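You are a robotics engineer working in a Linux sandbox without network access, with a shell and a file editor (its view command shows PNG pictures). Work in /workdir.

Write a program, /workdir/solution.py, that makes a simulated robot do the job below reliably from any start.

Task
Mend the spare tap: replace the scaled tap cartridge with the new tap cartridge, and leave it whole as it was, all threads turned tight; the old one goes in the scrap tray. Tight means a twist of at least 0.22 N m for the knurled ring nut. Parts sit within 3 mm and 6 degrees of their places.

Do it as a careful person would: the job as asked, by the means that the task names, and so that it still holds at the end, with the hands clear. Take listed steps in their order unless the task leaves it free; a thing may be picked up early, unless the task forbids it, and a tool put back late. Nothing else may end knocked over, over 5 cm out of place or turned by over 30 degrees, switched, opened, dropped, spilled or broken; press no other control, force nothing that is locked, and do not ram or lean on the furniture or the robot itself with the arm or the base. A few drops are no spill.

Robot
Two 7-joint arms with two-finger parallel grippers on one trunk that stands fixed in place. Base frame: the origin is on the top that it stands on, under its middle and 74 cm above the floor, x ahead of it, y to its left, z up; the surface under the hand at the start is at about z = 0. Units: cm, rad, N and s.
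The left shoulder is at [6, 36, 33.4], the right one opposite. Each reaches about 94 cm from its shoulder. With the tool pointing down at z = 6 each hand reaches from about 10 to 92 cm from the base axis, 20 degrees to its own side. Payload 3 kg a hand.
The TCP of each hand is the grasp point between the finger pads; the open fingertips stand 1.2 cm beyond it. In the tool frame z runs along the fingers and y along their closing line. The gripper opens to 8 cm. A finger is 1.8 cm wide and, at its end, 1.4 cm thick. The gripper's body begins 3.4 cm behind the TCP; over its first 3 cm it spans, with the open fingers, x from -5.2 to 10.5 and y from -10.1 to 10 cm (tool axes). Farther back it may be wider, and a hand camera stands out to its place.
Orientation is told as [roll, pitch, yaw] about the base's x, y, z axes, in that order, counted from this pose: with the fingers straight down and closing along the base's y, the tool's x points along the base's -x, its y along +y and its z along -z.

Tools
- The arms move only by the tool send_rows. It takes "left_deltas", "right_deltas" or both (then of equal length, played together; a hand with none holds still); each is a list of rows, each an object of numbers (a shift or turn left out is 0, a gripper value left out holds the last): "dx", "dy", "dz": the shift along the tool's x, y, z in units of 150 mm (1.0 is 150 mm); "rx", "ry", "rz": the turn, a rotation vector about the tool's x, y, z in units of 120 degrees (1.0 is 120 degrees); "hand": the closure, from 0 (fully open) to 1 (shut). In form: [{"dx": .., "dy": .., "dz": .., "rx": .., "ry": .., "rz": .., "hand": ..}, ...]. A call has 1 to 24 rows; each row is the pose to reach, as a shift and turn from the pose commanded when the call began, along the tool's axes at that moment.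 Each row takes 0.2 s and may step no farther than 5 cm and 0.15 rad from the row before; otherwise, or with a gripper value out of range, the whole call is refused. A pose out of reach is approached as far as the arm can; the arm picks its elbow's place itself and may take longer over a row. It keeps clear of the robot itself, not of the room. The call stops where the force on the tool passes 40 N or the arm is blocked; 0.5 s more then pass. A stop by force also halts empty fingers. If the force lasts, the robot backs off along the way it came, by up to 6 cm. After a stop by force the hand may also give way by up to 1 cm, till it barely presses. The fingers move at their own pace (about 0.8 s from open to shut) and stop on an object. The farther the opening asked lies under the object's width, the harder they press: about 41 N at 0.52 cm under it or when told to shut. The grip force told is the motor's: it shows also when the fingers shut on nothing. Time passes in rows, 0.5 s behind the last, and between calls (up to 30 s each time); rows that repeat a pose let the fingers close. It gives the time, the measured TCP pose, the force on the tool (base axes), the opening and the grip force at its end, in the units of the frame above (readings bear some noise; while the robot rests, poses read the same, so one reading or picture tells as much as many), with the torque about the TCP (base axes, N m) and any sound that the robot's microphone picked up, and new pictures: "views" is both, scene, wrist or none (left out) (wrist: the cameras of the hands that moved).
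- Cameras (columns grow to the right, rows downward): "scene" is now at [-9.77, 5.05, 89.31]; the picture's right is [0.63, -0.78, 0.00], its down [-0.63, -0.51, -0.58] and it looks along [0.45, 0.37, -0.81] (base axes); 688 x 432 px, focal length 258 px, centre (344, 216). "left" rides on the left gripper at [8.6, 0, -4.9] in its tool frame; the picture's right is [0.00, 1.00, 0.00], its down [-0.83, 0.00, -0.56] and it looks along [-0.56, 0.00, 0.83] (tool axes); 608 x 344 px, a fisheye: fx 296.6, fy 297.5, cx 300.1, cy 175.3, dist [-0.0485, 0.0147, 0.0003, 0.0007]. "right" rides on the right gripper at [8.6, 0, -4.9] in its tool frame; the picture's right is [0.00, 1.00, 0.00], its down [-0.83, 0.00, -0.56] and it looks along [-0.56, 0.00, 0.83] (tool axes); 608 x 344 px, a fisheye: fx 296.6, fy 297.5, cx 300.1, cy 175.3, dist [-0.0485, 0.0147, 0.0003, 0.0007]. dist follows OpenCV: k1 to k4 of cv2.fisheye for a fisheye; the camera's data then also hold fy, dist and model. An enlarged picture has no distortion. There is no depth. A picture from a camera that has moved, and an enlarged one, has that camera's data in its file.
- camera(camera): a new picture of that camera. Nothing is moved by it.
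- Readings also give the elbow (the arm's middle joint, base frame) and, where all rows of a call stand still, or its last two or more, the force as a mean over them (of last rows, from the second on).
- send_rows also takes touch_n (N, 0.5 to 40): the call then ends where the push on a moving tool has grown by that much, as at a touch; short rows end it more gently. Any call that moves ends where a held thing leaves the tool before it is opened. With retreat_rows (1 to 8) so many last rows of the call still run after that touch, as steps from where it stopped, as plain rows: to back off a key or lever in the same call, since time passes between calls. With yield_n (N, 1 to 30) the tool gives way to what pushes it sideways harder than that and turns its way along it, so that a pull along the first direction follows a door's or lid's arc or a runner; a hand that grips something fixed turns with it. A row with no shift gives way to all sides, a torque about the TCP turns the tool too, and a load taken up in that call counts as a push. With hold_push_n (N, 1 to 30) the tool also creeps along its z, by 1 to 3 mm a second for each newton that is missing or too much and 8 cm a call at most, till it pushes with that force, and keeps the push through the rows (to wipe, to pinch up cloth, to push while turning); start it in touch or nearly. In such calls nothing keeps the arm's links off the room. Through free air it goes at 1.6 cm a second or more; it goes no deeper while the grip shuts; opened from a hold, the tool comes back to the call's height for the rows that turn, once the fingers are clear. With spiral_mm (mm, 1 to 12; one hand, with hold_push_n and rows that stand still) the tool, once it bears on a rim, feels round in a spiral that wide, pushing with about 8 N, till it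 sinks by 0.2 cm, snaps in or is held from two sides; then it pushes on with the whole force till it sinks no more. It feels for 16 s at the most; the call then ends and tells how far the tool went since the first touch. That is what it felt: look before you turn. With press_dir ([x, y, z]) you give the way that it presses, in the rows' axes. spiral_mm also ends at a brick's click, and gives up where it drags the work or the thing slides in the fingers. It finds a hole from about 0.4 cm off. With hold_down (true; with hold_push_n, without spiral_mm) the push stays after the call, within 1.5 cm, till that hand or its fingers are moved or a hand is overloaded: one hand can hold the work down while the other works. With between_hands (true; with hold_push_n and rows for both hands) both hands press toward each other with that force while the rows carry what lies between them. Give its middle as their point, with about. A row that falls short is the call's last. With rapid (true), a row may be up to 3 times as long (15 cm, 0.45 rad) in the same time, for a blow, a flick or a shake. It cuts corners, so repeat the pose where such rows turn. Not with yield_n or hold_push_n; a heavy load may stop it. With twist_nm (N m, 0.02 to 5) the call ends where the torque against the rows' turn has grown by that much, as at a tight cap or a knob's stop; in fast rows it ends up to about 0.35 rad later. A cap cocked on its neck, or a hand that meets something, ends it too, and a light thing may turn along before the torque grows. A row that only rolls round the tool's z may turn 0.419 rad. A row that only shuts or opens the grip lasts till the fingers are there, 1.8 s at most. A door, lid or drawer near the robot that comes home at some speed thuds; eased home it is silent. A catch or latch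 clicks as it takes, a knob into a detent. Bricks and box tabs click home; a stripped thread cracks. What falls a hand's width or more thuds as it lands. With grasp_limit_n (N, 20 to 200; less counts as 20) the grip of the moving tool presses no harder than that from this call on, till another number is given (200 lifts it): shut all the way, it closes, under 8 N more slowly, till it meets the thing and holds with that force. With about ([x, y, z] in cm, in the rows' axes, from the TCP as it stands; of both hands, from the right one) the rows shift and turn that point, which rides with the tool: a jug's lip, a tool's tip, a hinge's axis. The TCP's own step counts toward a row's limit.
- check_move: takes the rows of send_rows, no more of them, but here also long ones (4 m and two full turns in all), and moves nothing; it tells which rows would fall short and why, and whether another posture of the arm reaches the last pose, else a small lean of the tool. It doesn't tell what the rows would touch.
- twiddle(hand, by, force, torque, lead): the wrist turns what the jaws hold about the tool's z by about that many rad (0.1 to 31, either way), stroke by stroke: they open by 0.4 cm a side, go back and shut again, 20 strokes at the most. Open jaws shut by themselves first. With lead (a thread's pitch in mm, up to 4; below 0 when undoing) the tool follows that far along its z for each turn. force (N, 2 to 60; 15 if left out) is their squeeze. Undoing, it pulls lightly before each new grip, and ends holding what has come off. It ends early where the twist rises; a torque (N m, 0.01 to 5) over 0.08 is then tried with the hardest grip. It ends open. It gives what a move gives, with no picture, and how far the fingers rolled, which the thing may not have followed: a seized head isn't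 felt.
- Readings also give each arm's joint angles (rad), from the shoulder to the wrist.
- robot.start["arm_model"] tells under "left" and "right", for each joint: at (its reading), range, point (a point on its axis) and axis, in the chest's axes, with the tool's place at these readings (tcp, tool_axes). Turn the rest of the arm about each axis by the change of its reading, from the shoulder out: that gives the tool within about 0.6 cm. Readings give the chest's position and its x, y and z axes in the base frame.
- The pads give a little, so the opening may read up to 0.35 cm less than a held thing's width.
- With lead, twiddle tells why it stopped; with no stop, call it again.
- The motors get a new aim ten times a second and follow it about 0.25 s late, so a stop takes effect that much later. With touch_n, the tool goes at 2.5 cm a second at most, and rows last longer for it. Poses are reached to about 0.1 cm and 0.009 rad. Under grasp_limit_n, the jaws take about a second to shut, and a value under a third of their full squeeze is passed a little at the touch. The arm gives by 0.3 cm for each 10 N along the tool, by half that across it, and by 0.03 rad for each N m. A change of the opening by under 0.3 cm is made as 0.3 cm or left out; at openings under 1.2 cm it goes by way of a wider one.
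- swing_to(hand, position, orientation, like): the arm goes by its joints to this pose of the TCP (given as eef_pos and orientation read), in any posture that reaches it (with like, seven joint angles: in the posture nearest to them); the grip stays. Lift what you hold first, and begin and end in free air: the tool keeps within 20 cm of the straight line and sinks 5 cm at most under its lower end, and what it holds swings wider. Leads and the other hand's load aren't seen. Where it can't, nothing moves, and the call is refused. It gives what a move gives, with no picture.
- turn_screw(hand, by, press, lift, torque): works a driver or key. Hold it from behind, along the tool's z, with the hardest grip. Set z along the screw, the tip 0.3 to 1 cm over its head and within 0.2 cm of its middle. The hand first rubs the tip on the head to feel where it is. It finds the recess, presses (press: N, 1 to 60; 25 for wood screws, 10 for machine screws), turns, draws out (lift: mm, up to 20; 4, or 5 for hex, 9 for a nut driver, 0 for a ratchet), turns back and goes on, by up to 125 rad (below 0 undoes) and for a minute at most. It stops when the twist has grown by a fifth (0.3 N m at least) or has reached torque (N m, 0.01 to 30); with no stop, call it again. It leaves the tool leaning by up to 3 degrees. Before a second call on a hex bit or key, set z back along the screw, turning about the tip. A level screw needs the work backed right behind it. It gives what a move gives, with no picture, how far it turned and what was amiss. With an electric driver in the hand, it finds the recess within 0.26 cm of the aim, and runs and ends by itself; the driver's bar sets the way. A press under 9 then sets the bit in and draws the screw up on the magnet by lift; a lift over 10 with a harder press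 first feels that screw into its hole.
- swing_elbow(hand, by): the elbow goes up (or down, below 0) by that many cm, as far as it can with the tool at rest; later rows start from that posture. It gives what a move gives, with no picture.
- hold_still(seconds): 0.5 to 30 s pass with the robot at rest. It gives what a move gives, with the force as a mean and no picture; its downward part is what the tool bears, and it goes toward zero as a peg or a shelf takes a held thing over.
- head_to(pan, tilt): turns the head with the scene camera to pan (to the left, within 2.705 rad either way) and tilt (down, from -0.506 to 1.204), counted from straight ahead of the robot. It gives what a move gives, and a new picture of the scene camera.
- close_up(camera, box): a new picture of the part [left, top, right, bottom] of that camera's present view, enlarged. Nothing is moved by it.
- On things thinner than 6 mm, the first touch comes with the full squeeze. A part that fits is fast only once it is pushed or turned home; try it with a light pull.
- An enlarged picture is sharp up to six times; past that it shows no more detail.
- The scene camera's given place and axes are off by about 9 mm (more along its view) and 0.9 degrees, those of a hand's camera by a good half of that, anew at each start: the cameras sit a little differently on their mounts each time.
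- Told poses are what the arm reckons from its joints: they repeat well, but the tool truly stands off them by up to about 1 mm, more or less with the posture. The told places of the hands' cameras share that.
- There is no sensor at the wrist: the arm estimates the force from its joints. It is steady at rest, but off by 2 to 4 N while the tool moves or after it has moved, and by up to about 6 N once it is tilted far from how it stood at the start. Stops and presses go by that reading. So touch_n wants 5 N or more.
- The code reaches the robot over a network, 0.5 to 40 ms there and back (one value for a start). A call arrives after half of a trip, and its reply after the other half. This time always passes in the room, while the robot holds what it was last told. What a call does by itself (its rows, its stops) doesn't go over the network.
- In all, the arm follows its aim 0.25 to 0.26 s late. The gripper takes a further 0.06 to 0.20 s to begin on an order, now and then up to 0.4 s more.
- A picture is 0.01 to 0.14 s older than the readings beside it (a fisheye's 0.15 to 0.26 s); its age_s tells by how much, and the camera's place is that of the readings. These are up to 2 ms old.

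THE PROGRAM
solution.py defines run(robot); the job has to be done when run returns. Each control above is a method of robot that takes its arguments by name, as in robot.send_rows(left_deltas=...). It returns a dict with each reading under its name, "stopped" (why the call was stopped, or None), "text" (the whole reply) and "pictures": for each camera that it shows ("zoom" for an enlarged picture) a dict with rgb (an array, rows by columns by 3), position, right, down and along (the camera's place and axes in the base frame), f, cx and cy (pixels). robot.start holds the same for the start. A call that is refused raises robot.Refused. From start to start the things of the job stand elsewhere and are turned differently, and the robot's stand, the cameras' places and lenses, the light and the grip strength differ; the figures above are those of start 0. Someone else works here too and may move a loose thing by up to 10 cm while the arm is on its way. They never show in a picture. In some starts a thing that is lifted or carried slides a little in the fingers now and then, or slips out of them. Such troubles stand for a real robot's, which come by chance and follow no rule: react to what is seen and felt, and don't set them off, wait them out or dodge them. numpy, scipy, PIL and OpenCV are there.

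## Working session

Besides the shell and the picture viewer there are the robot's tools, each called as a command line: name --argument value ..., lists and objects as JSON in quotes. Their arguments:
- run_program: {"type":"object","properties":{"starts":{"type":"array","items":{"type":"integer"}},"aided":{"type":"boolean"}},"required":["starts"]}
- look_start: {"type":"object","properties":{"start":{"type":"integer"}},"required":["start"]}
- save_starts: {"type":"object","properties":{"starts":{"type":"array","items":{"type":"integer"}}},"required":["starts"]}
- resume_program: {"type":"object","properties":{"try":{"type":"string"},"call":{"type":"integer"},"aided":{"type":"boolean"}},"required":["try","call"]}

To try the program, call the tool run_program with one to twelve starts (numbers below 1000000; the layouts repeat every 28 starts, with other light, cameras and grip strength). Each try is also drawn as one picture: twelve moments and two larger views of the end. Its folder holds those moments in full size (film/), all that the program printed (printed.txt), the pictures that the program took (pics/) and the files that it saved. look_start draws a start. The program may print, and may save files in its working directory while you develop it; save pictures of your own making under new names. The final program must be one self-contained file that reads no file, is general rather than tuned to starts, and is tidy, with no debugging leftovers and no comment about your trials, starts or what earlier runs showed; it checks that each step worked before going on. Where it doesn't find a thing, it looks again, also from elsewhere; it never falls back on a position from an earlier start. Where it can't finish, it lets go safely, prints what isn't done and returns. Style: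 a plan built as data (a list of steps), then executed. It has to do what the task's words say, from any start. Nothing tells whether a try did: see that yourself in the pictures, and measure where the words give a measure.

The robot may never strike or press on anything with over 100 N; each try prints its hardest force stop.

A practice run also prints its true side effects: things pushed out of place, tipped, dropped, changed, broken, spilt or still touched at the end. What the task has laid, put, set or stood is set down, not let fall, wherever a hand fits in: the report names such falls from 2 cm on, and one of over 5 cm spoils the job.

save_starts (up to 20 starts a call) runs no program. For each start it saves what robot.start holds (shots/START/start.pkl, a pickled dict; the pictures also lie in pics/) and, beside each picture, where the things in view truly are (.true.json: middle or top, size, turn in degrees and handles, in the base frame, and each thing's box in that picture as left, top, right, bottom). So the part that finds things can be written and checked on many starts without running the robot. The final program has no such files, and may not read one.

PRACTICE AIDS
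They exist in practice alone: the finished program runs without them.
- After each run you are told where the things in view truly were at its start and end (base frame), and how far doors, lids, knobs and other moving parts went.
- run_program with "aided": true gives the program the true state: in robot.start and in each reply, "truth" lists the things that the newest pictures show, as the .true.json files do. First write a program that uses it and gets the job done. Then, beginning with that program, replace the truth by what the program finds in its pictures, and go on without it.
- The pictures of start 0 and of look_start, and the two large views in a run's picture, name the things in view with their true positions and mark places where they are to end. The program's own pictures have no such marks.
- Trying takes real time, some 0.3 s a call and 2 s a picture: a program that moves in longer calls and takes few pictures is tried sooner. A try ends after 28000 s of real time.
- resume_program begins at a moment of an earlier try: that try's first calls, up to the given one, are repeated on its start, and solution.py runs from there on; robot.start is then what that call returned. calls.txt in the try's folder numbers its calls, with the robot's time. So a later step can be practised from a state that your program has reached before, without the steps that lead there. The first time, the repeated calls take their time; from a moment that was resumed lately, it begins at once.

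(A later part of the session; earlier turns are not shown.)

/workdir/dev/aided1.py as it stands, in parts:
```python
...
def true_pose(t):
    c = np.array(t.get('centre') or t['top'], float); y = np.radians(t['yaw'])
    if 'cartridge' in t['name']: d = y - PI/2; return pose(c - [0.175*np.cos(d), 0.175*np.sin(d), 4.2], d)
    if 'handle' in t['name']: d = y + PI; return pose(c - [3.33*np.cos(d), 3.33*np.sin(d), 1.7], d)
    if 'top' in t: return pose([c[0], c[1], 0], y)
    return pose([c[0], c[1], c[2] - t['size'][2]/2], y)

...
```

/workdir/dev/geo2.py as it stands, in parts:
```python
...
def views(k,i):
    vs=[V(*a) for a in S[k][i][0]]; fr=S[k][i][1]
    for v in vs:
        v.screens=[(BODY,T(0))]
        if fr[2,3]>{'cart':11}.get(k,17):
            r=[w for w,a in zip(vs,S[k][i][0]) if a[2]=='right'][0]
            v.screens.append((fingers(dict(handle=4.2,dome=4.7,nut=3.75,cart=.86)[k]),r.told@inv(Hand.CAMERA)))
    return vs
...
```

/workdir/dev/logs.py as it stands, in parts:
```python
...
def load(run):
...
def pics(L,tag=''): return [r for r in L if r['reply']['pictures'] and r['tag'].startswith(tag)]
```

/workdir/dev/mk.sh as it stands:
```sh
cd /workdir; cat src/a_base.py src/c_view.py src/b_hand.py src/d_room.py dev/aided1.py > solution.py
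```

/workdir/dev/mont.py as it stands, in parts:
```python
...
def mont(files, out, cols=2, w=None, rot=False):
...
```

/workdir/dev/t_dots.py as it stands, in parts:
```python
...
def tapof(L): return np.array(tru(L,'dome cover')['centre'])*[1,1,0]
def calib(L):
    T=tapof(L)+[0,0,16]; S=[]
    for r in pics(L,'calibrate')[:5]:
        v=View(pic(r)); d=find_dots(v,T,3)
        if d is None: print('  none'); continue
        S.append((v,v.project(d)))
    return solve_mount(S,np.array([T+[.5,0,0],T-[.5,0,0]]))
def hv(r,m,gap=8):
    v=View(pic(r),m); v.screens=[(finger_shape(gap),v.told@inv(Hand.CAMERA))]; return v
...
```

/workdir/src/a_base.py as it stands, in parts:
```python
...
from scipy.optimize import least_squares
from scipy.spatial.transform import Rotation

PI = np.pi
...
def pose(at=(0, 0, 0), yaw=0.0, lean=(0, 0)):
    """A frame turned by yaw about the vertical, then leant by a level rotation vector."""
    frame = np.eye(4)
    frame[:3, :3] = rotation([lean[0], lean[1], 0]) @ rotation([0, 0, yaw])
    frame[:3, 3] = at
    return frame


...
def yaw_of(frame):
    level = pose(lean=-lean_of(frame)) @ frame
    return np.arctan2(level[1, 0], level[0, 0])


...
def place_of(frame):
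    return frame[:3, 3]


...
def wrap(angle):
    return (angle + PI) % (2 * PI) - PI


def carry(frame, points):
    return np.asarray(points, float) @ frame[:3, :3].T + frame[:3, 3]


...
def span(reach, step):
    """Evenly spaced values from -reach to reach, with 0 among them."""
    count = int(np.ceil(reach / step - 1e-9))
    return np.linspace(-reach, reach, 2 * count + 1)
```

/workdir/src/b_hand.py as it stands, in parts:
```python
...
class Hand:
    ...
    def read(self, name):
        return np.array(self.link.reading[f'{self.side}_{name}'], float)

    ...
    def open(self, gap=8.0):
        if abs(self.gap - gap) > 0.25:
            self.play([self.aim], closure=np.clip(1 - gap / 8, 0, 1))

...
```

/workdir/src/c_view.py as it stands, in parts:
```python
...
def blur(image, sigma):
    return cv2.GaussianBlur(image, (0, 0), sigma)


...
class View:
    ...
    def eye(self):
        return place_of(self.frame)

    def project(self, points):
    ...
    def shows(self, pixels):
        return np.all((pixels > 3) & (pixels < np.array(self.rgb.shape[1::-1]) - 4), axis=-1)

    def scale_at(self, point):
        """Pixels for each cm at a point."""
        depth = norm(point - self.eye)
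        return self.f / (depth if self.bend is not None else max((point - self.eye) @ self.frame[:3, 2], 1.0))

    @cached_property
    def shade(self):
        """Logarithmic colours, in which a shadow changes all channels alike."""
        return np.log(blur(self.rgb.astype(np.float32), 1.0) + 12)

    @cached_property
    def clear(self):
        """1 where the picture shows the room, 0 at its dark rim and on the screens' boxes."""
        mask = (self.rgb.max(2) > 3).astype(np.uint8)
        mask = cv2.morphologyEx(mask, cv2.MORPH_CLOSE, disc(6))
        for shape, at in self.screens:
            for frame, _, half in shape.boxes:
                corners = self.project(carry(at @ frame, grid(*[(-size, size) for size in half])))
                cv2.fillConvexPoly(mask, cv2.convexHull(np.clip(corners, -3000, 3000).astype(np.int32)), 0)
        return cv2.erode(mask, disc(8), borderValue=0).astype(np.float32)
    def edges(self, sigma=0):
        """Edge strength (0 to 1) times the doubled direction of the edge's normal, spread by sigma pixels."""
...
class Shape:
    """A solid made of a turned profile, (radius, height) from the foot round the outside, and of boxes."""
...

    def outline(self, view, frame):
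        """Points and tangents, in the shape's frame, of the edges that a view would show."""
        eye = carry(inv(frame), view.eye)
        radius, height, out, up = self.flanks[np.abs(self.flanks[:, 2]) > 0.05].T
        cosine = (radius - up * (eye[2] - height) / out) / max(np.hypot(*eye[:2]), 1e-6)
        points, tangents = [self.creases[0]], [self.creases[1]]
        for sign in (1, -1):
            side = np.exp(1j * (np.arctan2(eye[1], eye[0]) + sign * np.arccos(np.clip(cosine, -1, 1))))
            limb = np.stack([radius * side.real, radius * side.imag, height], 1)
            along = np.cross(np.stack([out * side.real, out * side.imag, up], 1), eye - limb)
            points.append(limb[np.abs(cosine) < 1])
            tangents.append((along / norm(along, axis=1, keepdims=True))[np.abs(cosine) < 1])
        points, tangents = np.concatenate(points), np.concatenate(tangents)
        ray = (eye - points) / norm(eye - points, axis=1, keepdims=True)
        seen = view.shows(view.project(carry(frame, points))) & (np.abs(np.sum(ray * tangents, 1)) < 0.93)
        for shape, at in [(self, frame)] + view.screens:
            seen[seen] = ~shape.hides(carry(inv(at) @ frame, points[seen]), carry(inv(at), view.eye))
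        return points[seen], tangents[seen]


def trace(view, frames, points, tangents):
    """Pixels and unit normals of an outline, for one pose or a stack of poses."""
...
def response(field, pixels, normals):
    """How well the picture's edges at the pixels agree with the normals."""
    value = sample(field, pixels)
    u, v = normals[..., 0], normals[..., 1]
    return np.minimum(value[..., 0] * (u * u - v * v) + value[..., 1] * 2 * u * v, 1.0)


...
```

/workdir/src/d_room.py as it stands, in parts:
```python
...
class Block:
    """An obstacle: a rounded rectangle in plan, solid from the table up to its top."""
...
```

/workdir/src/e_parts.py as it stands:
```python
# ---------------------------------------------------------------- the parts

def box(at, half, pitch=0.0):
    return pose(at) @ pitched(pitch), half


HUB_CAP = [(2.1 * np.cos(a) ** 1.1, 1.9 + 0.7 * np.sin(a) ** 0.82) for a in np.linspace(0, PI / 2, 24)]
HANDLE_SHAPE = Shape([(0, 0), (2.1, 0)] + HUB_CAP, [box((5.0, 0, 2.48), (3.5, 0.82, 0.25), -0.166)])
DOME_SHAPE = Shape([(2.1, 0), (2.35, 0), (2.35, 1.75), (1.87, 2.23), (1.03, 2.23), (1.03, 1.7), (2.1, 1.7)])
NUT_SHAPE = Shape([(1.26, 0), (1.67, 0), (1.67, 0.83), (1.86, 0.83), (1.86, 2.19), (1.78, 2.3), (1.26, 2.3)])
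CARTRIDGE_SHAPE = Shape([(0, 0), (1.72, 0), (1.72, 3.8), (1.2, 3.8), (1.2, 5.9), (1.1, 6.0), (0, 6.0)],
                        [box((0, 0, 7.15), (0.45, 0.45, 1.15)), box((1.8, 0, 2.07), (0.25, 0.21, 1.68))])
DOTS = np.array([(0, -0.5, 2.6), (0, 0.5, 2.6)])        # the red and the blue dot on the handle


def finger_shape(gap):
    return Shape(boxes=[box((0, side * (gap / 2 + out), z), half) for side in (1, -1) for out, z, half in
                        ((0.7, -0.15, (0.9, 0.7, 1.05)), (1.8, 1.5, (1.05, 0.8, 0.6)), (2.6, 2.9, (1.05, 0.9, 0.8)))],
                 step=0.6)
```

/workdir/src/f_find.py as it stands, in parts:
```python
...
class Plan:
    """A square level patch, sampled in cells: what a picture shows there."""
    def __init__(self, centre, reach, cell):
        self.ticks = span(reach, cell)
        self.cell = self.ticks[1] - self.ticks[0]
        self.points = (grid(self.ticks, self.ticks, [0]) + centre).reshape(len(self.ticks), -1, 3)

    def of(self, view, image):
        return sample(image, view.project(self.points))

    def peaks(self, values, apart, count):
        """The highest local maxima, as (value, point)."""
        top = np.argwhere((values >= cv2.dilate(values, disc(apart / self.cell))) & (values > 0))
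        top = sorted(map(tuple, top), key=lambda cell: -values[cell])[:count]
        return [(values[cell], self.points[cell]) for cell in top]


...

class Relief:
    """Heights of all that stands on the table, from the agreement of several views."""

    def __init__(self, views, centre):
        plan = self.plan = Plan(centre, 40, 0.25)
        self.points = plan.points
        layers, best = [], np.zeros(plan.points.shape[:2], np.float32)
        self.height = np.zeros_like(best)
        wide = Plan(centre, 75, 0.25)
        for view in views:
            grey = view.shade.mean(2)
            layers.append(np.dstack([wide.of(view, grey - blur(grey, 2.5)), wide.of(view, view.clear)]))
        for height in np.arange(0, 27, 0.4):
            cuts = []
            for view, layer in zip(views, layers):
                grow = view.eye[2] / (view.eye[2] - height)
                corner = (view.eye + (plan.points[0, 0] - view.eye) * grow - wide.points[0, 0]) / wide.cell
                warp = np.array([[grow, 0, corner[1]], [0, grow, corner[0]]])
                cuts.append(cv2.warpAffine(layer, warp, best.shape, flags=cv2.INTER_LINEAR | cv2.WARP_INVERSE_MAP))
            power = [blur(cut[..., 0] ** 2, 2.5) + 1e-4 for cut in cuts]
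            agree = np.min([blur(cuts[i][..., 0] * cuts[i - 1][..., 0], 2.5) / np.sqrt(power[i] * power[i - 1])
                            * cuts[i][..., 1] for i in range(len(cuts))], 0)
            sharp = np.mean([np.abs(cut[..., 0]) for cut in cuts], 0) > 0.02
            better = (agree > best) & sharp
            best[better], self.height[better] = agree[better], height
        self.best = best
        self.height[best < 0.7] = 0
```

run_program --starts '[35,36,40,41,42,45,53,54]' --aided true

```text
start 35: the program ran to its end; ended at 32 s after 36 calls; force stops 0; side effects: none; picture: runs/021_start35/film.png
truly, at the start (base frame, cm): new tap cartridge middle [42.6, 39.9, 4.2], turned -25.0 degrees; tap handle middle [35.5, 28.9, 15.0], turned -90.0 degrees; dome cover middle [35.5, 25.5, 12.3], turned -90.0 degrees; scrap tray top [24.6, 13.8, 0.4], turned -16.0 degrees; pump unit middle [52.5, -9.5, 7.6], turned -90.0 degrees; leaflet middle [56.8, 17.4, 13.3], turned -89.0 degrees; filter housing middle [39.1, 69.0, 6.9], turned -90.0 degrees; turned pump stand middle [52.5, -9.5, 5.0], turned -90.0 degrees; soap flask middle [43.5, -11.5, 5.6], turned -90.0 degrees; filter housing middle [30.3, 69.0, 6.9], turned -90.0 degrees; filter housing middle [21.5, 69.0, 6.9], turned -90.0 degrees; brush pot middle [28.5, -3.0, 2.4], turned -90.0 degrees; pump collar middle [35.0, -13.0, 1.0], turned -90.0 degrees; scrap tray middle [24.6, 13.8, 1.1], turned -16.0 degrees; rail bow middle [52.4, -31.0, 7.5], turned -90.0 degrees
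truly, at the end (base frame, cm): new tap cartridge middle [42.6, 39.9, 4.2], turned -25.0 degrees; tap handle middle [35.5, 28.9, 15.0], turned -90.0 degrees; dome cover middle [35.5, 25.5, 12.3], turned -90.0 degrees; scrap tray top [24.6, 13.8, 0.4], turned -16.0 degrees; leaflet middle [56.8, 17.4, 13.3], turned -89.0 degrees; scrap tray middle [24.6, 13.8, 1.1], turned -16.0 degrees; filter housing middle [21.5, 69.0, 6.9], turned -90.0 degrees; filter housing middle [30.3, 69.0, 6.9], turned -90.0 degrees; brush pot middle [28.5, -3.0, 2.4], turned -90.0 degrees; filter housing middle [39.1, 69.0, 6.9], turned -90.0 degrees; pump unit middle [52.5, -9.5, 7.6], turned -90.0 degrees; pressure meter middle [14.0, 79.1, 2.7], turned -90.0 degrees; flush stopper middle [14.0, 73.9, 2.3], turned -90.0 degrees; soap flask middle [43.5, -11.5, 5.6], turned -90.0 degrees

start 36: the program ran to its end; ended at 31 s after 36 calls; force stops 0; side effects: none; picture: runs/021_start36/film.png
truly, at the start (base frame, cm): new tap cartridge middle [23.8, 47.6, 4.2], turned -50.0 degrees; tap handle middle [35.5, 38.9, 15.0], turned -90.0 degrees; dome cover middle [35.5, 35.5, 12.3], turned -90.0 degrees; scrap tray top [32.7, 17.1, 0.4], turned 7.0 degrees; pump unit middle [52.5, 0.5, 7.6], turned -90.0 degrees; soap flask middle [43.5, -1.5, 5.6], turned -90.0 degrees; turned pump stand middle [52.5, 0.5, 5.0], turned -90.0 degrees; leaflet middle [56.8, 30.9, 13.3], turned -90.0 degrees; rail bow middle [52.4, -21.0, 7.5], turned -90.0 degrees
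truly, at the end (base frame, cm): new tap cartridge middle [23.8, 47.6, 4.2], turned -50.0 degrees; tap handle middle [35.5, 38.9, 15.0], turned -90.0 degrees; dome cover middle [35.5, 35.5, 12.3], turned -90.0 degrees; scrap tray top [32.7, 17.1, 0.4], turned 7.0 degrees; leaflet middle [56.8, 30.9, 13.3], turned -90.0 degrees; scrap tray middle [32.7, 17.1, 1.1], turned 7.0 degrees; filter housing middle [21.5, 79.0, 6.9], turned -90.0 degrees; filter housing middle [30.3, 79.0, 6.9], turned -90.0 degrees; brush pot middle [28.5, 7.0, 2.4], turned -90.0 degrees; filter housing middle [39.1, 79.0, 6.9], turned -90.0 degrees; pump unit middle [52.5, 0.5, 7.6], turned -90.0 degrees; soap flask middle [43.5, -1.5, 5.6], turned -90.0 degrees

start 40: the program ran to its end; ended at 32 s after 36 calls; force stops 0; side effects: none; picture: runs/021_start40/film.png
truly, at the start (base frame, cm): new tap cartridge middle [43.3, 17.6, 4.2], turned -135.0 degrees; tap handle middle [35.5, 28.9, 15.0], turned -90.0 degrees; dome cover middle [35.5, 25.5, 12.3], turned -90.0 degrees; scrap tray top [22.1, 12.1, 0.4], turned -38.0 degrees; leaflet middle [58.6, 18.7, 13.3], turned -91.0 degrees; pump unit middle [52.5, -9.5, 7.6], turned -90.0 degrees; filter housing middle [39.1, 69.0, 6.9], turned -90.0 degrees; filter housing middle [30.3, 69.0, 6.9], turned -90.0 degrees; turned pump stand middle [52.5, -9.5, 5.0], turned -90.0 degrees; soap flask middle [43.5, -11.5, 5.6], turned -90.0 degrees; filter housing middle [21.5, 69.0, 6.9], turned -90.0 degrees
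truly, at the end (base frame, cm): new tap cartridge middle [43.3, 17.6, 4.2], turned -135.0 degrees; tap handle middle [35.5, 28.9, 15.0], turned -90.0 degrees; dome cover middle [35.5, 25.5, 12.3], turned -90.0 degrees; scrap tray top [22.1, 12.1, 0.4], turned -38.0 degrees; leaflet middle [58.6, 18.7, 13.3], turned -91.0 degrees; scrap tray middle [22.1, 12.1, 1.1], turned -38.0 degrees; filter housing middle [21.5, 69.0, 6.9], turned -90.0 degrees; filter housing middle [30.3, 69.0, 6.9], turned -90.0 degrees; brush pot middle [28.5, -3.0, 2.4], turned -90.0 degrees; filter housing middle [39.1, 69.0, 6.9], turned -90.0 degrees; pump unit middle [52.5, -9.5, 7.6], turned -90.0 degrees; pressure meter middle [14.0, 79.1, 2.7], turned -90.0 degrees; flush stopper middle [14.0, 73.9, 2.3], turned -90.0 degrees; soap flask middle [43.5, -11.5, 5.6], turned -90.0 degrees

start 41: the program ran to its end; ended at 31 s after 36 calls; force stops 0; side effects: none; picture: runs/021_start41/film.png
truly, at the start (base frame, cm): new tap cartridge middle [40.1, 19.7, 4.2], turned 103.0 degrees; tap handle middle [30.5, 28.9, 15.0], turned -90.0 degrees; dome cover middle [30.5, 25.5, 12.3], turned -90.0 degrees; scrap tray top [12.8, 16.2, 0.4], turned -38.0 degrees; pump unit middle [47.5, -9.5, 7.6], turned -90.0 degrees; turned pump stand middle [47.5, -9.5, 5.0], turned -90.0 degrees; soap flask middle [38.5, -11.5, 5.6], turned -90.0 degrees; leaflet middle [59.6, 32.5, 13.3], turned -96.0 degrees; brush pot middle [23.5, -3.0, 2.4], turned -90.0 degrees
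truly, at the end (base frame, cm): new tap cartridge middle [40.1, 19.7, 4.2], turned 103.0 degrees; tap handle middle [30.5, 28.9, 15.0], turned -90.0 degrees; dome cover middle [30.5, 25.5, 12.3], turned -90.0 degrees; scrap tray top [12.8, 16.2, 0.4], turned -38.0 degrees; scrap tray middle [12.8, 16.2, 1.1], turned -38.0 degrees; leaflet middle [59.6, 32.5, 13.3], turned -96.0 degrees; filter housing middle [25.3, 69.0, 6.9], turned -90.0 degrees; filter housing middle [16.5, 69.0, 6.9], turned -90.0 degrees; filter housing middle [34.1, 69.0, 6.9], turned -90.0 degrees; brush pot middle [23.5, -3.0, 2.4], turned -90.0 degrees; pump unit middle [47.5, -9.5, 7.6], turned -90.0 degrees; soap flask middle [38.5, -11.5, 5.6], turned -90.0 degrees

start 42: the program ran to its end; ended at 32 s after 36 calls; force stops 0; side effects: none; picture: runs/021_start42/film.png
truly, at the start (base frame, cm): new tap cartridge middle [20.7, 28.7, 4.2], turned 41.0 degrees; tap handle middle [35.5, 28.9, 15.0], turned -90.0 degrees; dome cover middle [35.5, 25.5, 12.3], turned -90.0 degrees; scrap tray top [33.5, 41.2, 0.4], turned 95.0 degrees; pump unit middle [52.5, -9.5, 7.6], turned -90.0 degrees; turned pump stand middle [52.5, -9.5, 5.0], turned -90.0 degrees; soap flask middle [43.5, -11.5, 5.6], turned -90.0 degrees; leaflet middle [53.2, 21.1, 13.3], turned -92.0 degrees; scrap tray middle [33.5, 41.2, 1.1], turned 95.0 degrees; rail bow middle [52.4, -31.0, 7.5], turned -90.0 degrees; pump collar middle [35.0, -13.0, 1.0], turned -90.0 degrees; brush pot middle [28.5, -3.0, 2.4], turned -90.0 degrees
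truly, at the end (base frame, cm): new tap cartridge middle [20.7, 28.7, 4.2], turned 41.0 degrees; tap handle middle [35.5, 28.9, 15.0], turned -90.0 degrees; dome cover middle [35.5, 25.5, 12.3], turned -90.0 degrees; scrap tray top [33.5, 41.2, 0.4], turned 95.0 degrees; leaflet middle [53.2, 21.1, 13.3], turned -92.0 degrees; scrap tray middle [33.5, 41.2, 1.1], turned 95.0 degrees; filter housing middle [21.5, 69.0, 6.9], turned -90.0 degrees; filter housing middle [30.3, 69.0, 6.9], turned -90.0 degrees; brush pot middle [28.5, -3.0, 2.4], turned -90.0 degrees; filter housing middle [39.1, 69.0, 6.9], turned -90.0 degrees; pump unit middle [52.5, -9.5, 7.6], turned -90.0 degrees; pressure meter middle [14.0, 79.1, 2.7], turned -90.0 degrees; flush stopper middle [14.0, 73.9, 2.3], turned -90.0 degrees; soap flask middle [43.5, -11.5, 5.6], turned -90.0 degrees

start 45: the program ran to its end; ended at 31 s after 36 calls; force stops 0; side effects: none; picture: runs/021_start45/film.png
truly, at the start (base frame, cm): new tap cartridge middle [40.4, 59.6, 4.2], turned -153.0 degrees; tap handle middle [35.5, 38.9, 15.0], turned -90.0 degrees; dome cover middle [35.5, 35.5, 12.3], turned -90.0 degrees; scrap tray top [29.4, 21.1, 0.4], turned -31.0 degrees; pump unit middle [52.5, 0.5, 7.6], turned -90.0 degrees; leaflet middle [58.5, 32.1, 13.3], turned -100.0 degrees; soap flask middle [43.5, -1.5, 5.6], turned -90.0 degrees; turned pump stand middle [52.5, 0.5, 5.0], turned -90.0 degrees; rail bow middle [52.4, -21.0, 7.5], turned -90.0 degrees; pump collar middle [35.0, -3.0, 1.0], turned -90.0 degrees; leaflet middle [67.9, -19.5, 13.3], turned -90.0 degrees; brush pot middle [28.5, 7.0, 2.4], turned -90.0 degrees
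truly, at the end (base frame, cm): new tap cartridge middle [40.4, 59.6, 4.2], turned -153.0 degrees; tap handle middle [35.5, 38.9, 15.0], turned -90.0 degrees; dome cover middle [35.5, 35.5, 12.3], turned -90.0 degrees; scrap tray top [29.4, 21.1, 0.4], turned -31.0 degrees; leaflet middle [58.5, 32.1, 13.3], turned -100.0 degrees; scrap tray middle [29.4, 21.1, 1.1], turned -31.0 degrees; filter housing middle [21.5, 79.0, 6.9], turned -90.0 degrees; filter housing middle [30.3, 79.0, 6.9], turned -90.0 degrees; brush pot middle [28.5, 7.0, 2.4], turned -90.0 degrees; filter housing middle [39.1, 79.0, 6.9], turned -90.0 degrees; pump unit middle [52.5, 0.5, 7.6], turned -90.0 degrees; soap flask middle [43.5, -1.5, 5.6], turned -90.0 degrees

start 53: the program ran to its end; ended at 31 s after 36 calls; force stops 0; side effects: none; picture: runs/021_start53/film.png
truly, at the start (base frame, cm): new tap cartridge middle [25.4, 55.2, 4.2], turned -154.0 degrees; tap handle middle [35.5, 38.9, 15.0], turned -90.0 degrees; dome cover middle [35.5, 35.5, 12.3], turned -90.0 degrees; scrap tray top [29.3, 19.3, 0.4], turned -34.0 degrees; pump unit middle [52.5, 0.5, 7.6], turned -90.0 degrees; turned pump stand middle [52.5, 0.5, 5.0], turned -90.0 degrees; soap flask middle [43.5, -1.5, 5.6], turned -90.0 degrees; leaflet middle [58.6, 35.1, 13.3], turned -108.0 degrees; rail bow middle [52.4, -21.0, 7.5], turned -90.0 degrees; filter housing middle [39.1, 79.0, 6.9], turned -90.0 degrees; leaflet middle [67.9, -19.5, 13.3], turned -90.0 degrees; pump collar middle [35.0, -3.0, 1.0], turned -90.0 degrees; filter housing middle [30.3, 79.0, 6.9], turned -90.0 degrees; brush pot middle [28.5, 7.0, 2.4], turned -90.0 degrees; scrap tray middle [29.3, 19.3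, 1.1], turned -34.0 degrees
truly, at the end (base frame, cm): new tap cartridge middle [25.4, 55.2, 4.2], turned -154.0 degrees; tap handle middle [35.5, 38.9, 15.0], turned -90.0 degrees; dome cover middle [35.5, 35.5, 12.3], turned -90.0 degrees; scrap tray top [29.3, 19.3, 0.4], turned -34.0 degrees; leaflet middle [58.6, 35.1, 13.3], turned -108.0 degrees; scrap tray middle [29.3, 19.3, 1.1], turned -34.0 degrees; filter housing middle [21.5, 79.0, 6.9], turned -90.0 degrees; filter housing middle [30.3, 79.0, 6.9], turned -90.0 degrees; brush pot middle [28.5, 7.0, 2.4], turned -90.0 degrees; filter housing middle [39.1, 79.0, 6.9], turned -90.0 degrees; pump unit middle [52.5, 0.5, 7.6], turned -90.0 degrees; soap flask middle [43.5, -1.5, 5.6], turned -90.0 degrees

start 54: the program ran to its end; ended at 32 s after 36 calls; force stops 0; side effects: none; picture: runs/021_start54/film.png
truly, at the start (base frame, cm): new tap cartridge middle [23.3, 32.3, 4.2], turned -142.0 degrees; tap handle middle [35.5, 33.9, 15.0], turned -90.0 degrees; dome cover middle [35.5, 30.5, 12.3], turned -90.0 degrees; scrap tray top [25.0, 15.1, 0.4], turned -32.0 degrees; pump unit middle [52.5, -4.5, 7.6], turned -90.0 degrees; turned pump stand middle [52.5, -4.5, 5.0], turned -90.0 degrees; soap flask middle [43.5, -6.5, 5.6], turned -90.0 degrees; rail bow middle [52.4, -26.0, 7.5], turned -90.0 degrees; leaflet middle [55.8, 28.1, 13.3], turned -73.0 degrees; pump collar middle [35.0, -8.0, 1.0], turned -90.0 degrees; leaflet middle [67.9, -24.5, 13.3], turned -90.0 degrees; brush pot middle [28.5, 2.0, 2.4], turned -90.0 degrees; long drilled block middle [52.5, -26.0, 1.7], turned -90.0 degrees; pump head middle [27.0, -8.8, 1.1], turned -90.0 degrees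; caddy base middle [40.6, -24.5, 2.7], turned -90.0 degrees
truly, at the end (base frame, cm): new tap cartridge middle [23.3, 32.3, 4.2], turned -142.0 degrees; tap handle middle [35.5, 33.9, 15.0], turned -90.0 degrees; dome cover middle [35.5, 30.5, 12.3], turned -90.0 degrees; scrap tray top [25.0, 15.1, 0.4], turned -32.0 degrees; leaflet middle [55.8, 28.1, 13.3], turned -73.0 degrees; scrap tray middle [25.0, 15.1, 1.1], turned -32.0 degrees; filter housing middle [21.5, 74.0, 6.9], turned -90.0 degrees; filter housing middle [30.3, 74.0, 6.9], turned -90.0 degrees; brush pot middle [28.5, 2.0, 2.4], turned -90.0 degrees; filter housing middle [39.1, 74.0, 6.9], turned -90.0 degrees; pump unit middle [52.5, -4.5, 7.6], turned -90.0 degrees; flush stopper middle [14.0, 78.9, 2.3], turned -90.0 degrees; soap flask middle [43.5, -6.5, 5.6], turned -90.0 degrees; pressure meter middle [14.0, 84.1, 2.7], turned -90.0 degrees
```

```bash
cd /workdir/dev && cat > t_sur.py <<'E'
from t_dots import *
S=(35,36,40,41,42,45,53,54)
def prep(s):
    L=load(f'021_start{s}'); T=tapof(L); m,p,e=calib(L); return L,T,m,p,e,[hv(r,m) for r in pics(L,'survey')]
if __name__=='__main__':
  ims=[]
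  for s in S:
    L,T,m,p,e,vs=prep(s); print(place_of(m),p.mean(0)-T,p[0]-p[1],round(e,4))
    t=time.time(); Rs=[Relief(vs[k:k+3],np.array([35,25,0])) for k in (0,3)]; R=Rs[0]; H=np.maximum(Rs[0].height,Rs[1].height)
    o=R.plan.of(vs[4],vs[4].rgb)[...,::-1].copy(); o=(o*(0.5+0.5*np.min([R.plan.of(v,v.clear) for v in vs[3:]],0))[...,None]).astype(np.uint8)
    c=cv2.applyColorMap(np.clip(H*255/20,0,255).astype(np.uint8),cv2.COLORMAP_JET); k=H>1.3; o[k]=c[k]
    ims.append(o[::-1,::-1])
  mont(ims,'../pics/m1.png',4,400)
E
python3 t_sur.py
```

```text
[ 0.032 -0.124  0.602] [ 0.044  0.153 16.   ] [ 1.006 -0.003  0.   ] 0.0049
[-0.393 -0.365  0.562] [ 0.059  0.094 16.   ] [ 1.    -0.002  0.   ] 0.0038
[-0.058 -0.275 -0.469] [-0.105  0.152 16.   ] [ 1.002 -0.002  0.   ] 0.0078
[-0.385 -0.072  0.61 ] [ 0.016  0.113 16.   ] [ 0.996 -0.002  0.   ] 0.0083
[-0.223 -0.28   0.839] [ 0.067  0.052 16.   ] [ 1.007 -0.     0.   ] 0.0191
[-0.26  -0.025  1.441] [ 0.028  0.056 16.   ] [ 1.003 -0.005  0.   ] 0.0061
[ 0.099  0.339 -0.267] [-0.071  0.111 16.   ] [ 0.998 -0.007  0.   ] 0.0024
[ 0.301  0.348 -0.489] [ 0.045  0.07  16.   ] [0.998 0.004 0.   ] 0.0053
```

View /workdir/pics/m1.png

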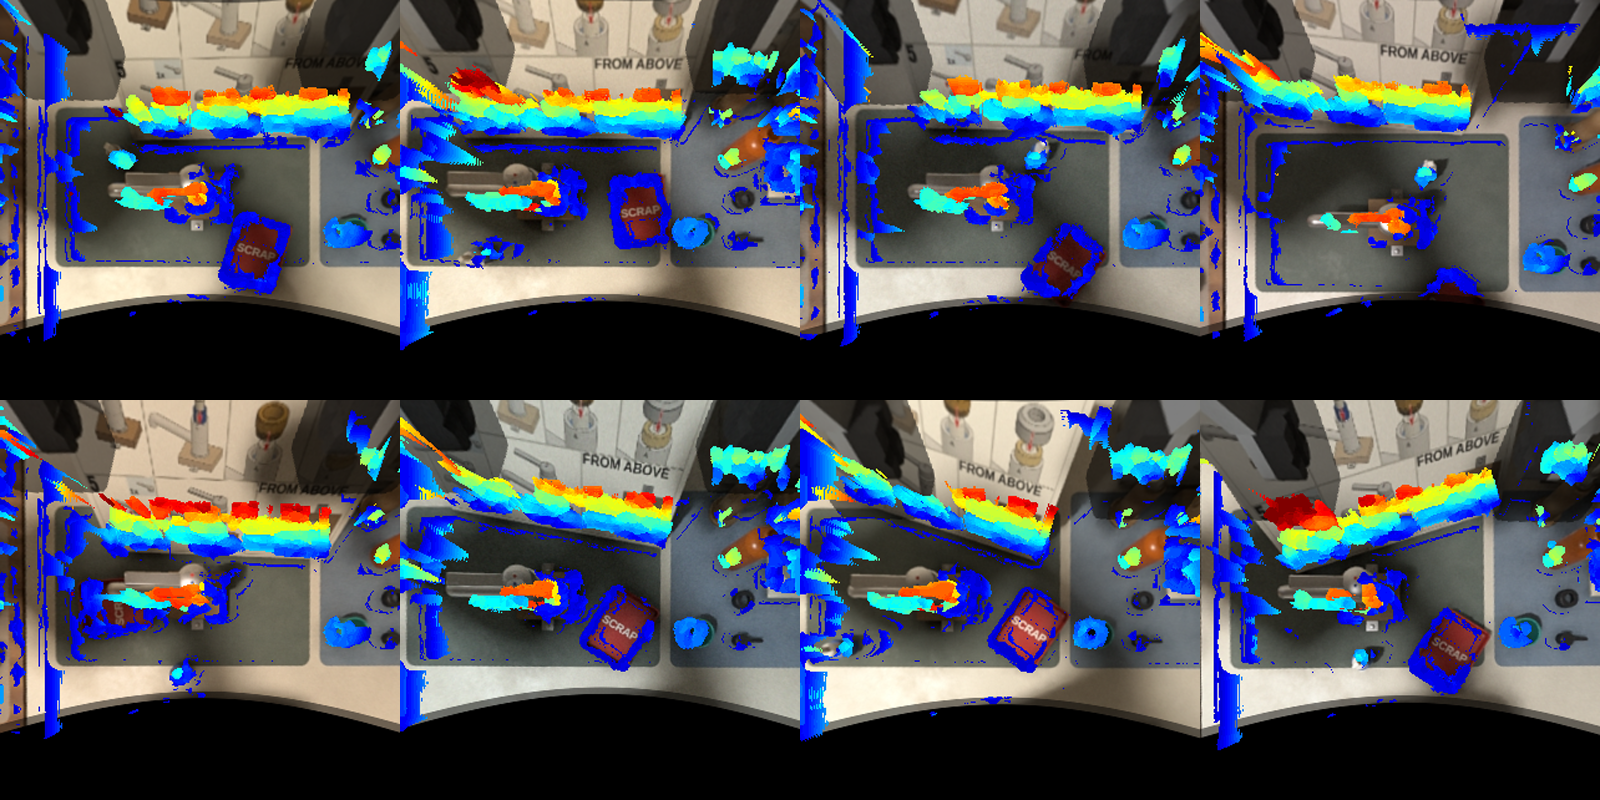

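```bash
cd /workdir/dev && cat > t_look.py <<'E'
from t_dots import *
ims=[]
for s in (0,1,12):
    L=load(f'020_start{s}')
    for tag in ('look new','look knurled','look dome','look tap h','inhand new','inhand knurled','inhand dome','inhand tap h'):
        r=[r for r in pics(L,tag) if r['name']=='close_up'][-1]; ims.append(cv2.rotate(pic(r)['rgb'][...,::-1].copy(),cv2.ROTATE_180))
print(ims[0].shape)
mont(ims,'../pics/m1.png',8,230)
E
python3 t_look.py
```

```text
(608, 608, 3)
```

View /workdir/pics/m1.png

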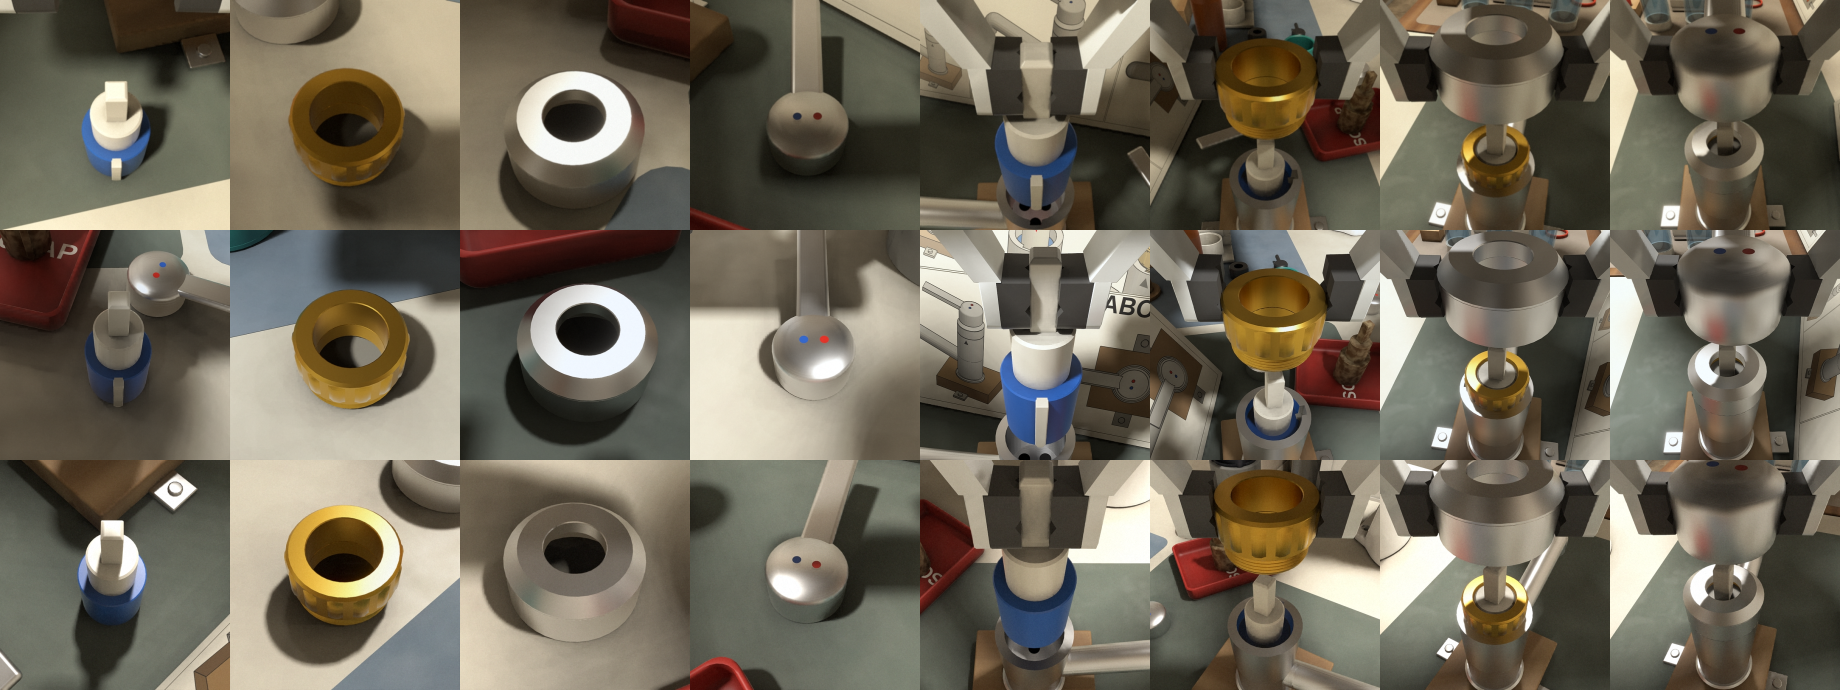

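```bash
cd /workdir && python3 - <<'E'
s=open('src/f_find.py').read()
s=s[:s.index('class Relief:')]
s+='''def relief(views):
    """Points on whatever stands on the table, from the agreement of the first view with two close to it."""
    first = views[0]
    plan, wide = (Plan(first.eye * [1, 1, 0] + [18, 0, 0], reach, 0.25) for reach in (36, 48))
    layers = [np.dstack([wide.of(view, view.detail), wide.of(view, view.clear)]) for view in views]
    heights, scores = np.arange(-1.2, 24, 0.4), []
    for height in heights:
        cuts = []
        for view, layer in zip(views, layers):
            near, grow = 1 - height / first.eye[2], view.eye[2] / (view.eye[2] - height)
            corner = view.eye + (first.eye + (plan.points[0, 0] - first.eye) * near - view.eye) * grow
            row, column, _ = (corner - wide.points[0, 0]) / wide.cell
            warp = np.array([[near * grow, 0, column], [0, near * grow, row]])
            cuts.append(cv2.warpAffine(layer, warp, plan.points.shape[:2], flags=cv2.WARP_INVERSE_MAP + 1))
        power = [blur(cut[..., 0] ** 2, 3) + 1e-4 for cut in cuts]
        scores.append(np.min([blur(cuts[i][..., 0] * cuts[i - 1][..., 0], 3) / np.sqrt(power[i] * power[i - 1])
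                              * cuts[i][..., 1] for i in range(len(cuts))], 0))
    scores = np.array(scores)
    height, best = heights[scores.argmax(0)].astype(np.float32), scores.max(0)
    rival = np.where(np.abs(heights[:, None, None] - height) > 2.1, scores, 0).max(0)
    sure = (best > 0.75) & (best > rival + 0.06) & (height > 1.3) & (np.abs(cuts[0][..., 0]) > 0.025)
    sure &= np.abs(cv2.medianBlur(height, 5) - height) < 0.7
    points = first.eye + (plan.points[sure] - first.eye) * (1 - height[sure, None] / first.eye[2])
    company = cKDTree(points).query_ball_point(points, 1.0, return_length=True)
    return points[company > 8]


def scan(views, shape, turn, plan, width):
    """For each cell of a plan, how well the views show a shape that is turned so and shifted there."""
    places = plan.points.reshape(-1, 3)
    scores = np.zeros(len(places))
    for view in views:
        tiles = np.round((places - plan.centre) @ [1, 1j, 0] / (0.3 * norm(view.eye - plan.centre)))
        for tile in np.unique(tiles):
            here = places[tiles == tile]
            frame = pose(here.mean(0)) @ turn
            points, tangents = shape.outline(view, frame, 70)
            if len(points):
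                field = view.edges(max(round(width * view.scale_at(place_of(frame))), 1))
                pixels = view.project(carry(turn, points) + here[:, None])
                agree = response(field, pixels, trace(view, frame, points, tangents)[1])
                scores[tiles == tile] += agree.sum(1) / (len(points) + 10)
    return (scores / len(views)).reshape(plan.points.shape[:2])
'''
s=s.replace('''        self.ticks = span(reach, cell)
''','''        self.centre, self.ticks = np.array(centre, float), span(reach, cell)
''')
open('src/f_find.py','w').write(s)
s=open('src/a_base.py').read()
s=s.replace("from scipy.spatial.transform","from scipy.spatial import cKDTree\nfrom scipy.spatial.transform")
open('src/a_base.py','w').write(s)
s=open('src/c_view.py').read()
s=s.replace('''    @cached_property
    def clear(self):''','''    @cached_property
    def detail(self):
        grey = self.shade.mean(2)
        return grey - blur(grey, 2.5)

    @cached_property
    def clear(self):''')
s=s.replace("def outline(self, view, frame):","def outline(self, view, frame, most=1000):")
s=s.replace('''        points, tangents = np.concatenate(points), np.concatenate(tangents)
''','''        points, tangents = np.concatenate(points), np.concatenate(tangents)
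        every = max(len(points) // (2 * most), 1)
        points, tangents = points[::every], tangents[::every]
''')
open('src/c_view.py','w').write(s)
E
cd dev; cat > t_sur2.py <<'E'
from t_sur import *
ims=[]
TAP=Shape([(0,2),(2.35,2),(2.35,12.95),(1.87,13.43),(2.1,13.43)]+[(r,13.4+z) for r,z in HUB_CAP])
for s in S:
    L,T,m,p,e,vs=prep(s)
    t=time.time(); P=np.concatenate([relief(vs[k:k+3][::-1]) for k in (0,3)]); t1=time.time()-t
    pl=Plan([35,25,0],40,0.25); o=pl.of(vs[4],vs[4].rgb)[...,::-1].copy()
    P=P[np.argsort(P[:,2])]; ij=np.round((P[:,:2]-pl.points[0,0,:2])/pl.cell).astype(int); ok=((ij>=0)&(ij<321)).all(1)
    o[ij[ok,0],ij[ok,1]]=cv2.applyColorMap(np.clip(P[ok,2]*255/20,0,255).astype(np.uint8)[:,None],cv2.COLORMAP_JET)[:,0]
    ims.append(o[::-1,::-1])
    raw=[hv(r,np.eye(4)) for r in pics(L,'survey')]
    t=time.time(); pl=Plan([35,25,0],25,0.5); sc=scan([raw[k] for k in (1,2,3,4,5)],TAP,np.eye(4),pl,0.3)
    print(s,len(P),round(t1,1),round(time.time()-t,1),[(round(v,2),(q-T)[:2].round(1).tolist()) for v,q in pl.peaks(sc,3,3)])
mont(ims,'../pics/m1.png',4,400)
E
python3 t_sur2.py
```

```text
35 21178 0.7 0.5 [(np.float64(0.27), [0.0, 0.0]), (np.float64(0.15), [-13.5, -8.0]), (np.float64(0.14), [-19.5, -9.5])]
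36 23197 0.6 0.5 [(np.float64(0.3), [0.0, 0.0]), (np.float64(0.23), [-7.0, -28.5]), (np.float64(0.17), [7.5, -35.5])]
40 19887 0.7 0.5 [(np.float64(0.25), [0.5, -0.5]), (np.float64(0.18), [-15.5, -4.0]), (np.float64(0.13), [-15.5, 12.0])]
41 14940 0.7 0.6 [(np.float64(0.31), [0.0, 0.0]), (np.float64(0.14), [24.0, -15.5]), (np.float64(0.13), [-13.0, -10.5])]
42 23053 0.8 0.6 [(np.float64(0.27), [0.0, 0.0]), (np.float64(0.16), [12.5, -23.0]), (np.float64(0.16), [-16.0, -8.0])]
45 22297 0.7 0.6 [(np.float64(0.25), [-0.5, 0.5]), (np.float64(0.24), [-8.0, -28.5]), (np.float64(0.18), [6.5, -35.5])]
53 16740 0.8 0.6 [(np.float64(0.31), [0.0, -0.5]), (np.float64(0.22), [-6.5, -28.5]), (np.float64(0.21), [10.5, -21.0])]
54 19035 0.7 0.6 [(np.float64(0.2), [-0.5, -1.0]), (np.float64(0.2), [-7.0, -29.5]), (np.float64(0.17), [-16.0, -8.0])]
```

View /workdir/pics/m1.png

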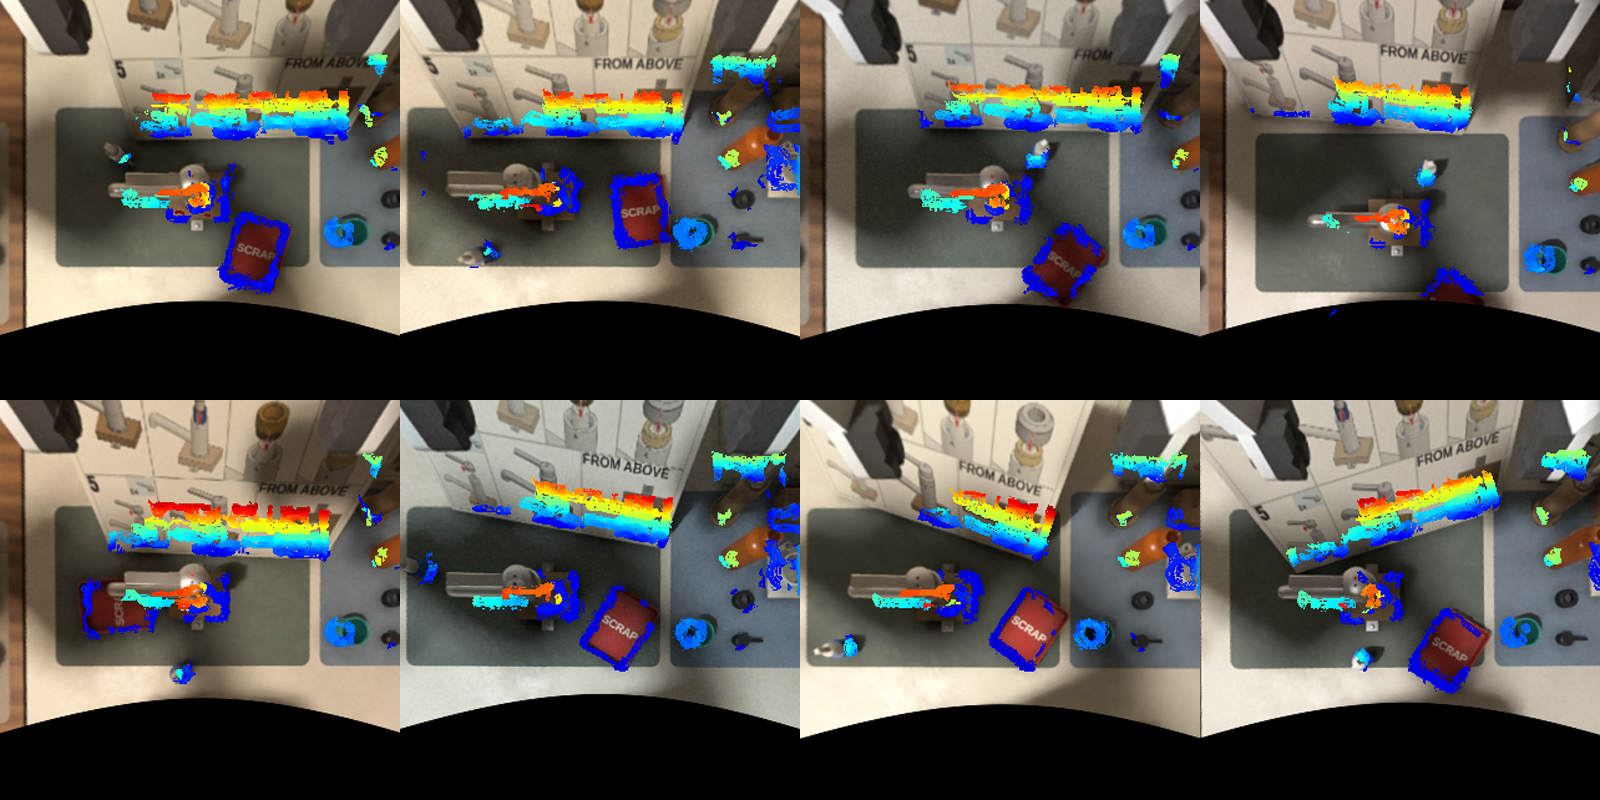

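```bash
cd /workdir && python3 - <<'E'
s=open('src/f_find.py').read()
s=s.replace('''    plan, wide = (Plan(first.eye * [1, 1, 0] + [18, 0, 0], reach, 0.25) for reach in (36, 48))
''','''    ahead = first.frame[:3, 2]
    plan, wide = (Plan(first.eye - ahead * first.eye[2] / ahead[2], reach, 0.25) for reach in (38, 48))
''')
s+='''

def find_tray(views, centre, reach):
    """The pose of the red tray, or None."""
    plan = Plan(centre * [1, 1, 0] + [0, 0, 1.4], reach + 9, 0.25)
    votes = [plan.of(view, (np.clip((redness(view.shade) - 0.2) * 5, 0, 1) - 0.4) * view.clear) for view in views]
    votes = np.sum(votes, 0) / np.maximum(np.sum([plan.of(view, view.clear) for view in views], 0), 1)
    window, best = Plan((0, 0, 0), 10, 0.25).points, (0.14, None)
    for yaw in np.arange(0, PI, 0.05):
        beside = Block(pose(yaw=yaw), TRAY_HALF, 0, 0).beside(window)
        kernel = np.float32(beside < 0) - np.float32((beside >= 0) & (beside < 1.2))
        for score, point in plan.peaks(cv2.filter2D(votes, -1, kernel / np.sum(beside < 0)), 5, 1):
            best = max(best, (score, pose(point * [1, 1, 0], yaw)), key=lambda pair: pair[0])
    print(best[0])
    return best[1]
'''
open('src/f_find.py','w').write(s)
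s=open('src/e_parts.py').read()
s+='''TRAY_HALF = (6.75, 5.0)


def redness(shade):
    return shade[..., 0] - shade[..., 1] - np.abs(shade[..., 1] - shade[..., 2])


def blueness(shade):
    return shade[..., 2] - shade[..., 1]


def brassiness(shade):
    return 2 * shade[..., 1] - shade[..., 0] - shade[..., 2]
'''
open('src/e_parts.py','w').write(s)
E
cd dev; cat > t_sur3.py <<'E'
from t_sur import *
exec(open('aided1.py').read().split('def true_pose')[1].split('class Job')[0].join(['def true_pose','']))
for s in S:
    L,T,m,p,e,vs=prep(s)
    t=time.time(); f=find_tray(vs,T,35); tt=true_pose(tru(L,'scrap tray')); print(s,round(time.time()-t,1),place_of(f)-place_of(tt),np.degrees(wrap(2*(yaw_of(f)-yaw_of(tt)))/2).round())
    c=true_pose(tru(L,'new tap cartridge'))
    pl=Plan(T+[0,0,2.4],35,0.3); b=np.mean([blur(pl.of(v,np.clip(blueness(v.shade)-0.25,0,0.3)*v.clear),3) for v in vs],0)
    print('   blue',[(round(float(v),2),(q-place_of(c))[:2].round(1).tolist()) for v,q in pl.peaks(b,3,3)])
    pl=Plan(T,35,0.35); t=time.time(); sc=scan(vs[2:],Shape(CARTRIDGE_SHAPE.profile),np.eye(4),pl,0.2)
    print('   edge',round(time.time()-t,1),[(round(float(v),2),(q-place_of(c))[:2].round(1).tolist()) for v,q in pl.peaks(sc,3,3)])
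E
python3 t_sur3.py
```

```text
0.6565636
35 0.9 [ 0.15 -0.05  0.  ] -1.0
   blue [(0.01, [-1.5, -0.8])]
   edge 1.1 [(0.15, [8.6, -39.1]), (0.14, [-14.5, -43.3]), (0.14, [0.2, 0.1])]
0.6564669
36 0.9 [ 0.05 -0.1   0.  ] -1.0
   blue [(0.06, [0.5, -1.7])]
   edge 1.1 [(0.16, [4.6, -42.0]), (0.15, [0.0, -0.3]), (0.11, [-0.3, 9.1])]
0.66296136
40 0.9 [-0.1 -0.1  0. ] 1.0
   blue [(0.12, [-1.3, -0.4])]
   edge 1.1 [(0.27, [-0.2, -0.0]), (0.13, [-15.6, -20.7]), (0.12, [-9.3, -27.0])]
0.47203624
41 0.8 [0.2  0.05 0.  ] -2.0
   blue [(0.1, [-1.4, -0.1]), (0.0, [-7.3, 5.5])]
   edge 1.2 [(0.33, [0.0, -0.1]), (0.13, [19.6, -22.9]), (0.13, [24.5, -22.5])]
0.44448698
42 0.8 [0.   0.55 0.  ] -0.0
   blue [(0.0, [0.6, -1.5]), (0.0, [48.7, -4.5])]
   edge 1.1 [(0.21, [0.2, -0.2]), (0.14, [26.1, -24.0]), (0.14, [7.6, -32.0])]
0.6492202
45 0.9 [ 0.1 -0.1  0. ] -0.0
   blue [(0.1, [-0.2, -1.8])]
   edge 1.2 [(0.17, [0.3, -0.1]), (0.14, [-11.3, -53.3]), (0.12, [-6.0, -23.9])]
0.6467525
53 0.9 [-0.05 -0.05  0.  ] 0.0
   blue [(0.08, [0.2, -1.6])]
   edge 1.2 [(0.19, [-0.1, 0.1]), (0.13, [2.7, -47.5]), (0.12, [19.8, -34.9])]
0.6607634
54 0.9 [ 0.  -0.1  0. ] 1.0
   blue [(0.03, [0.4, -1.4]), (0.0, [47.1, 3.1])]
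   edge 1.1 [(0.21, [0.9, -2.4]), (0.13, [42.5, -31.1]), (0.13, [4.7, -30.4])]
```

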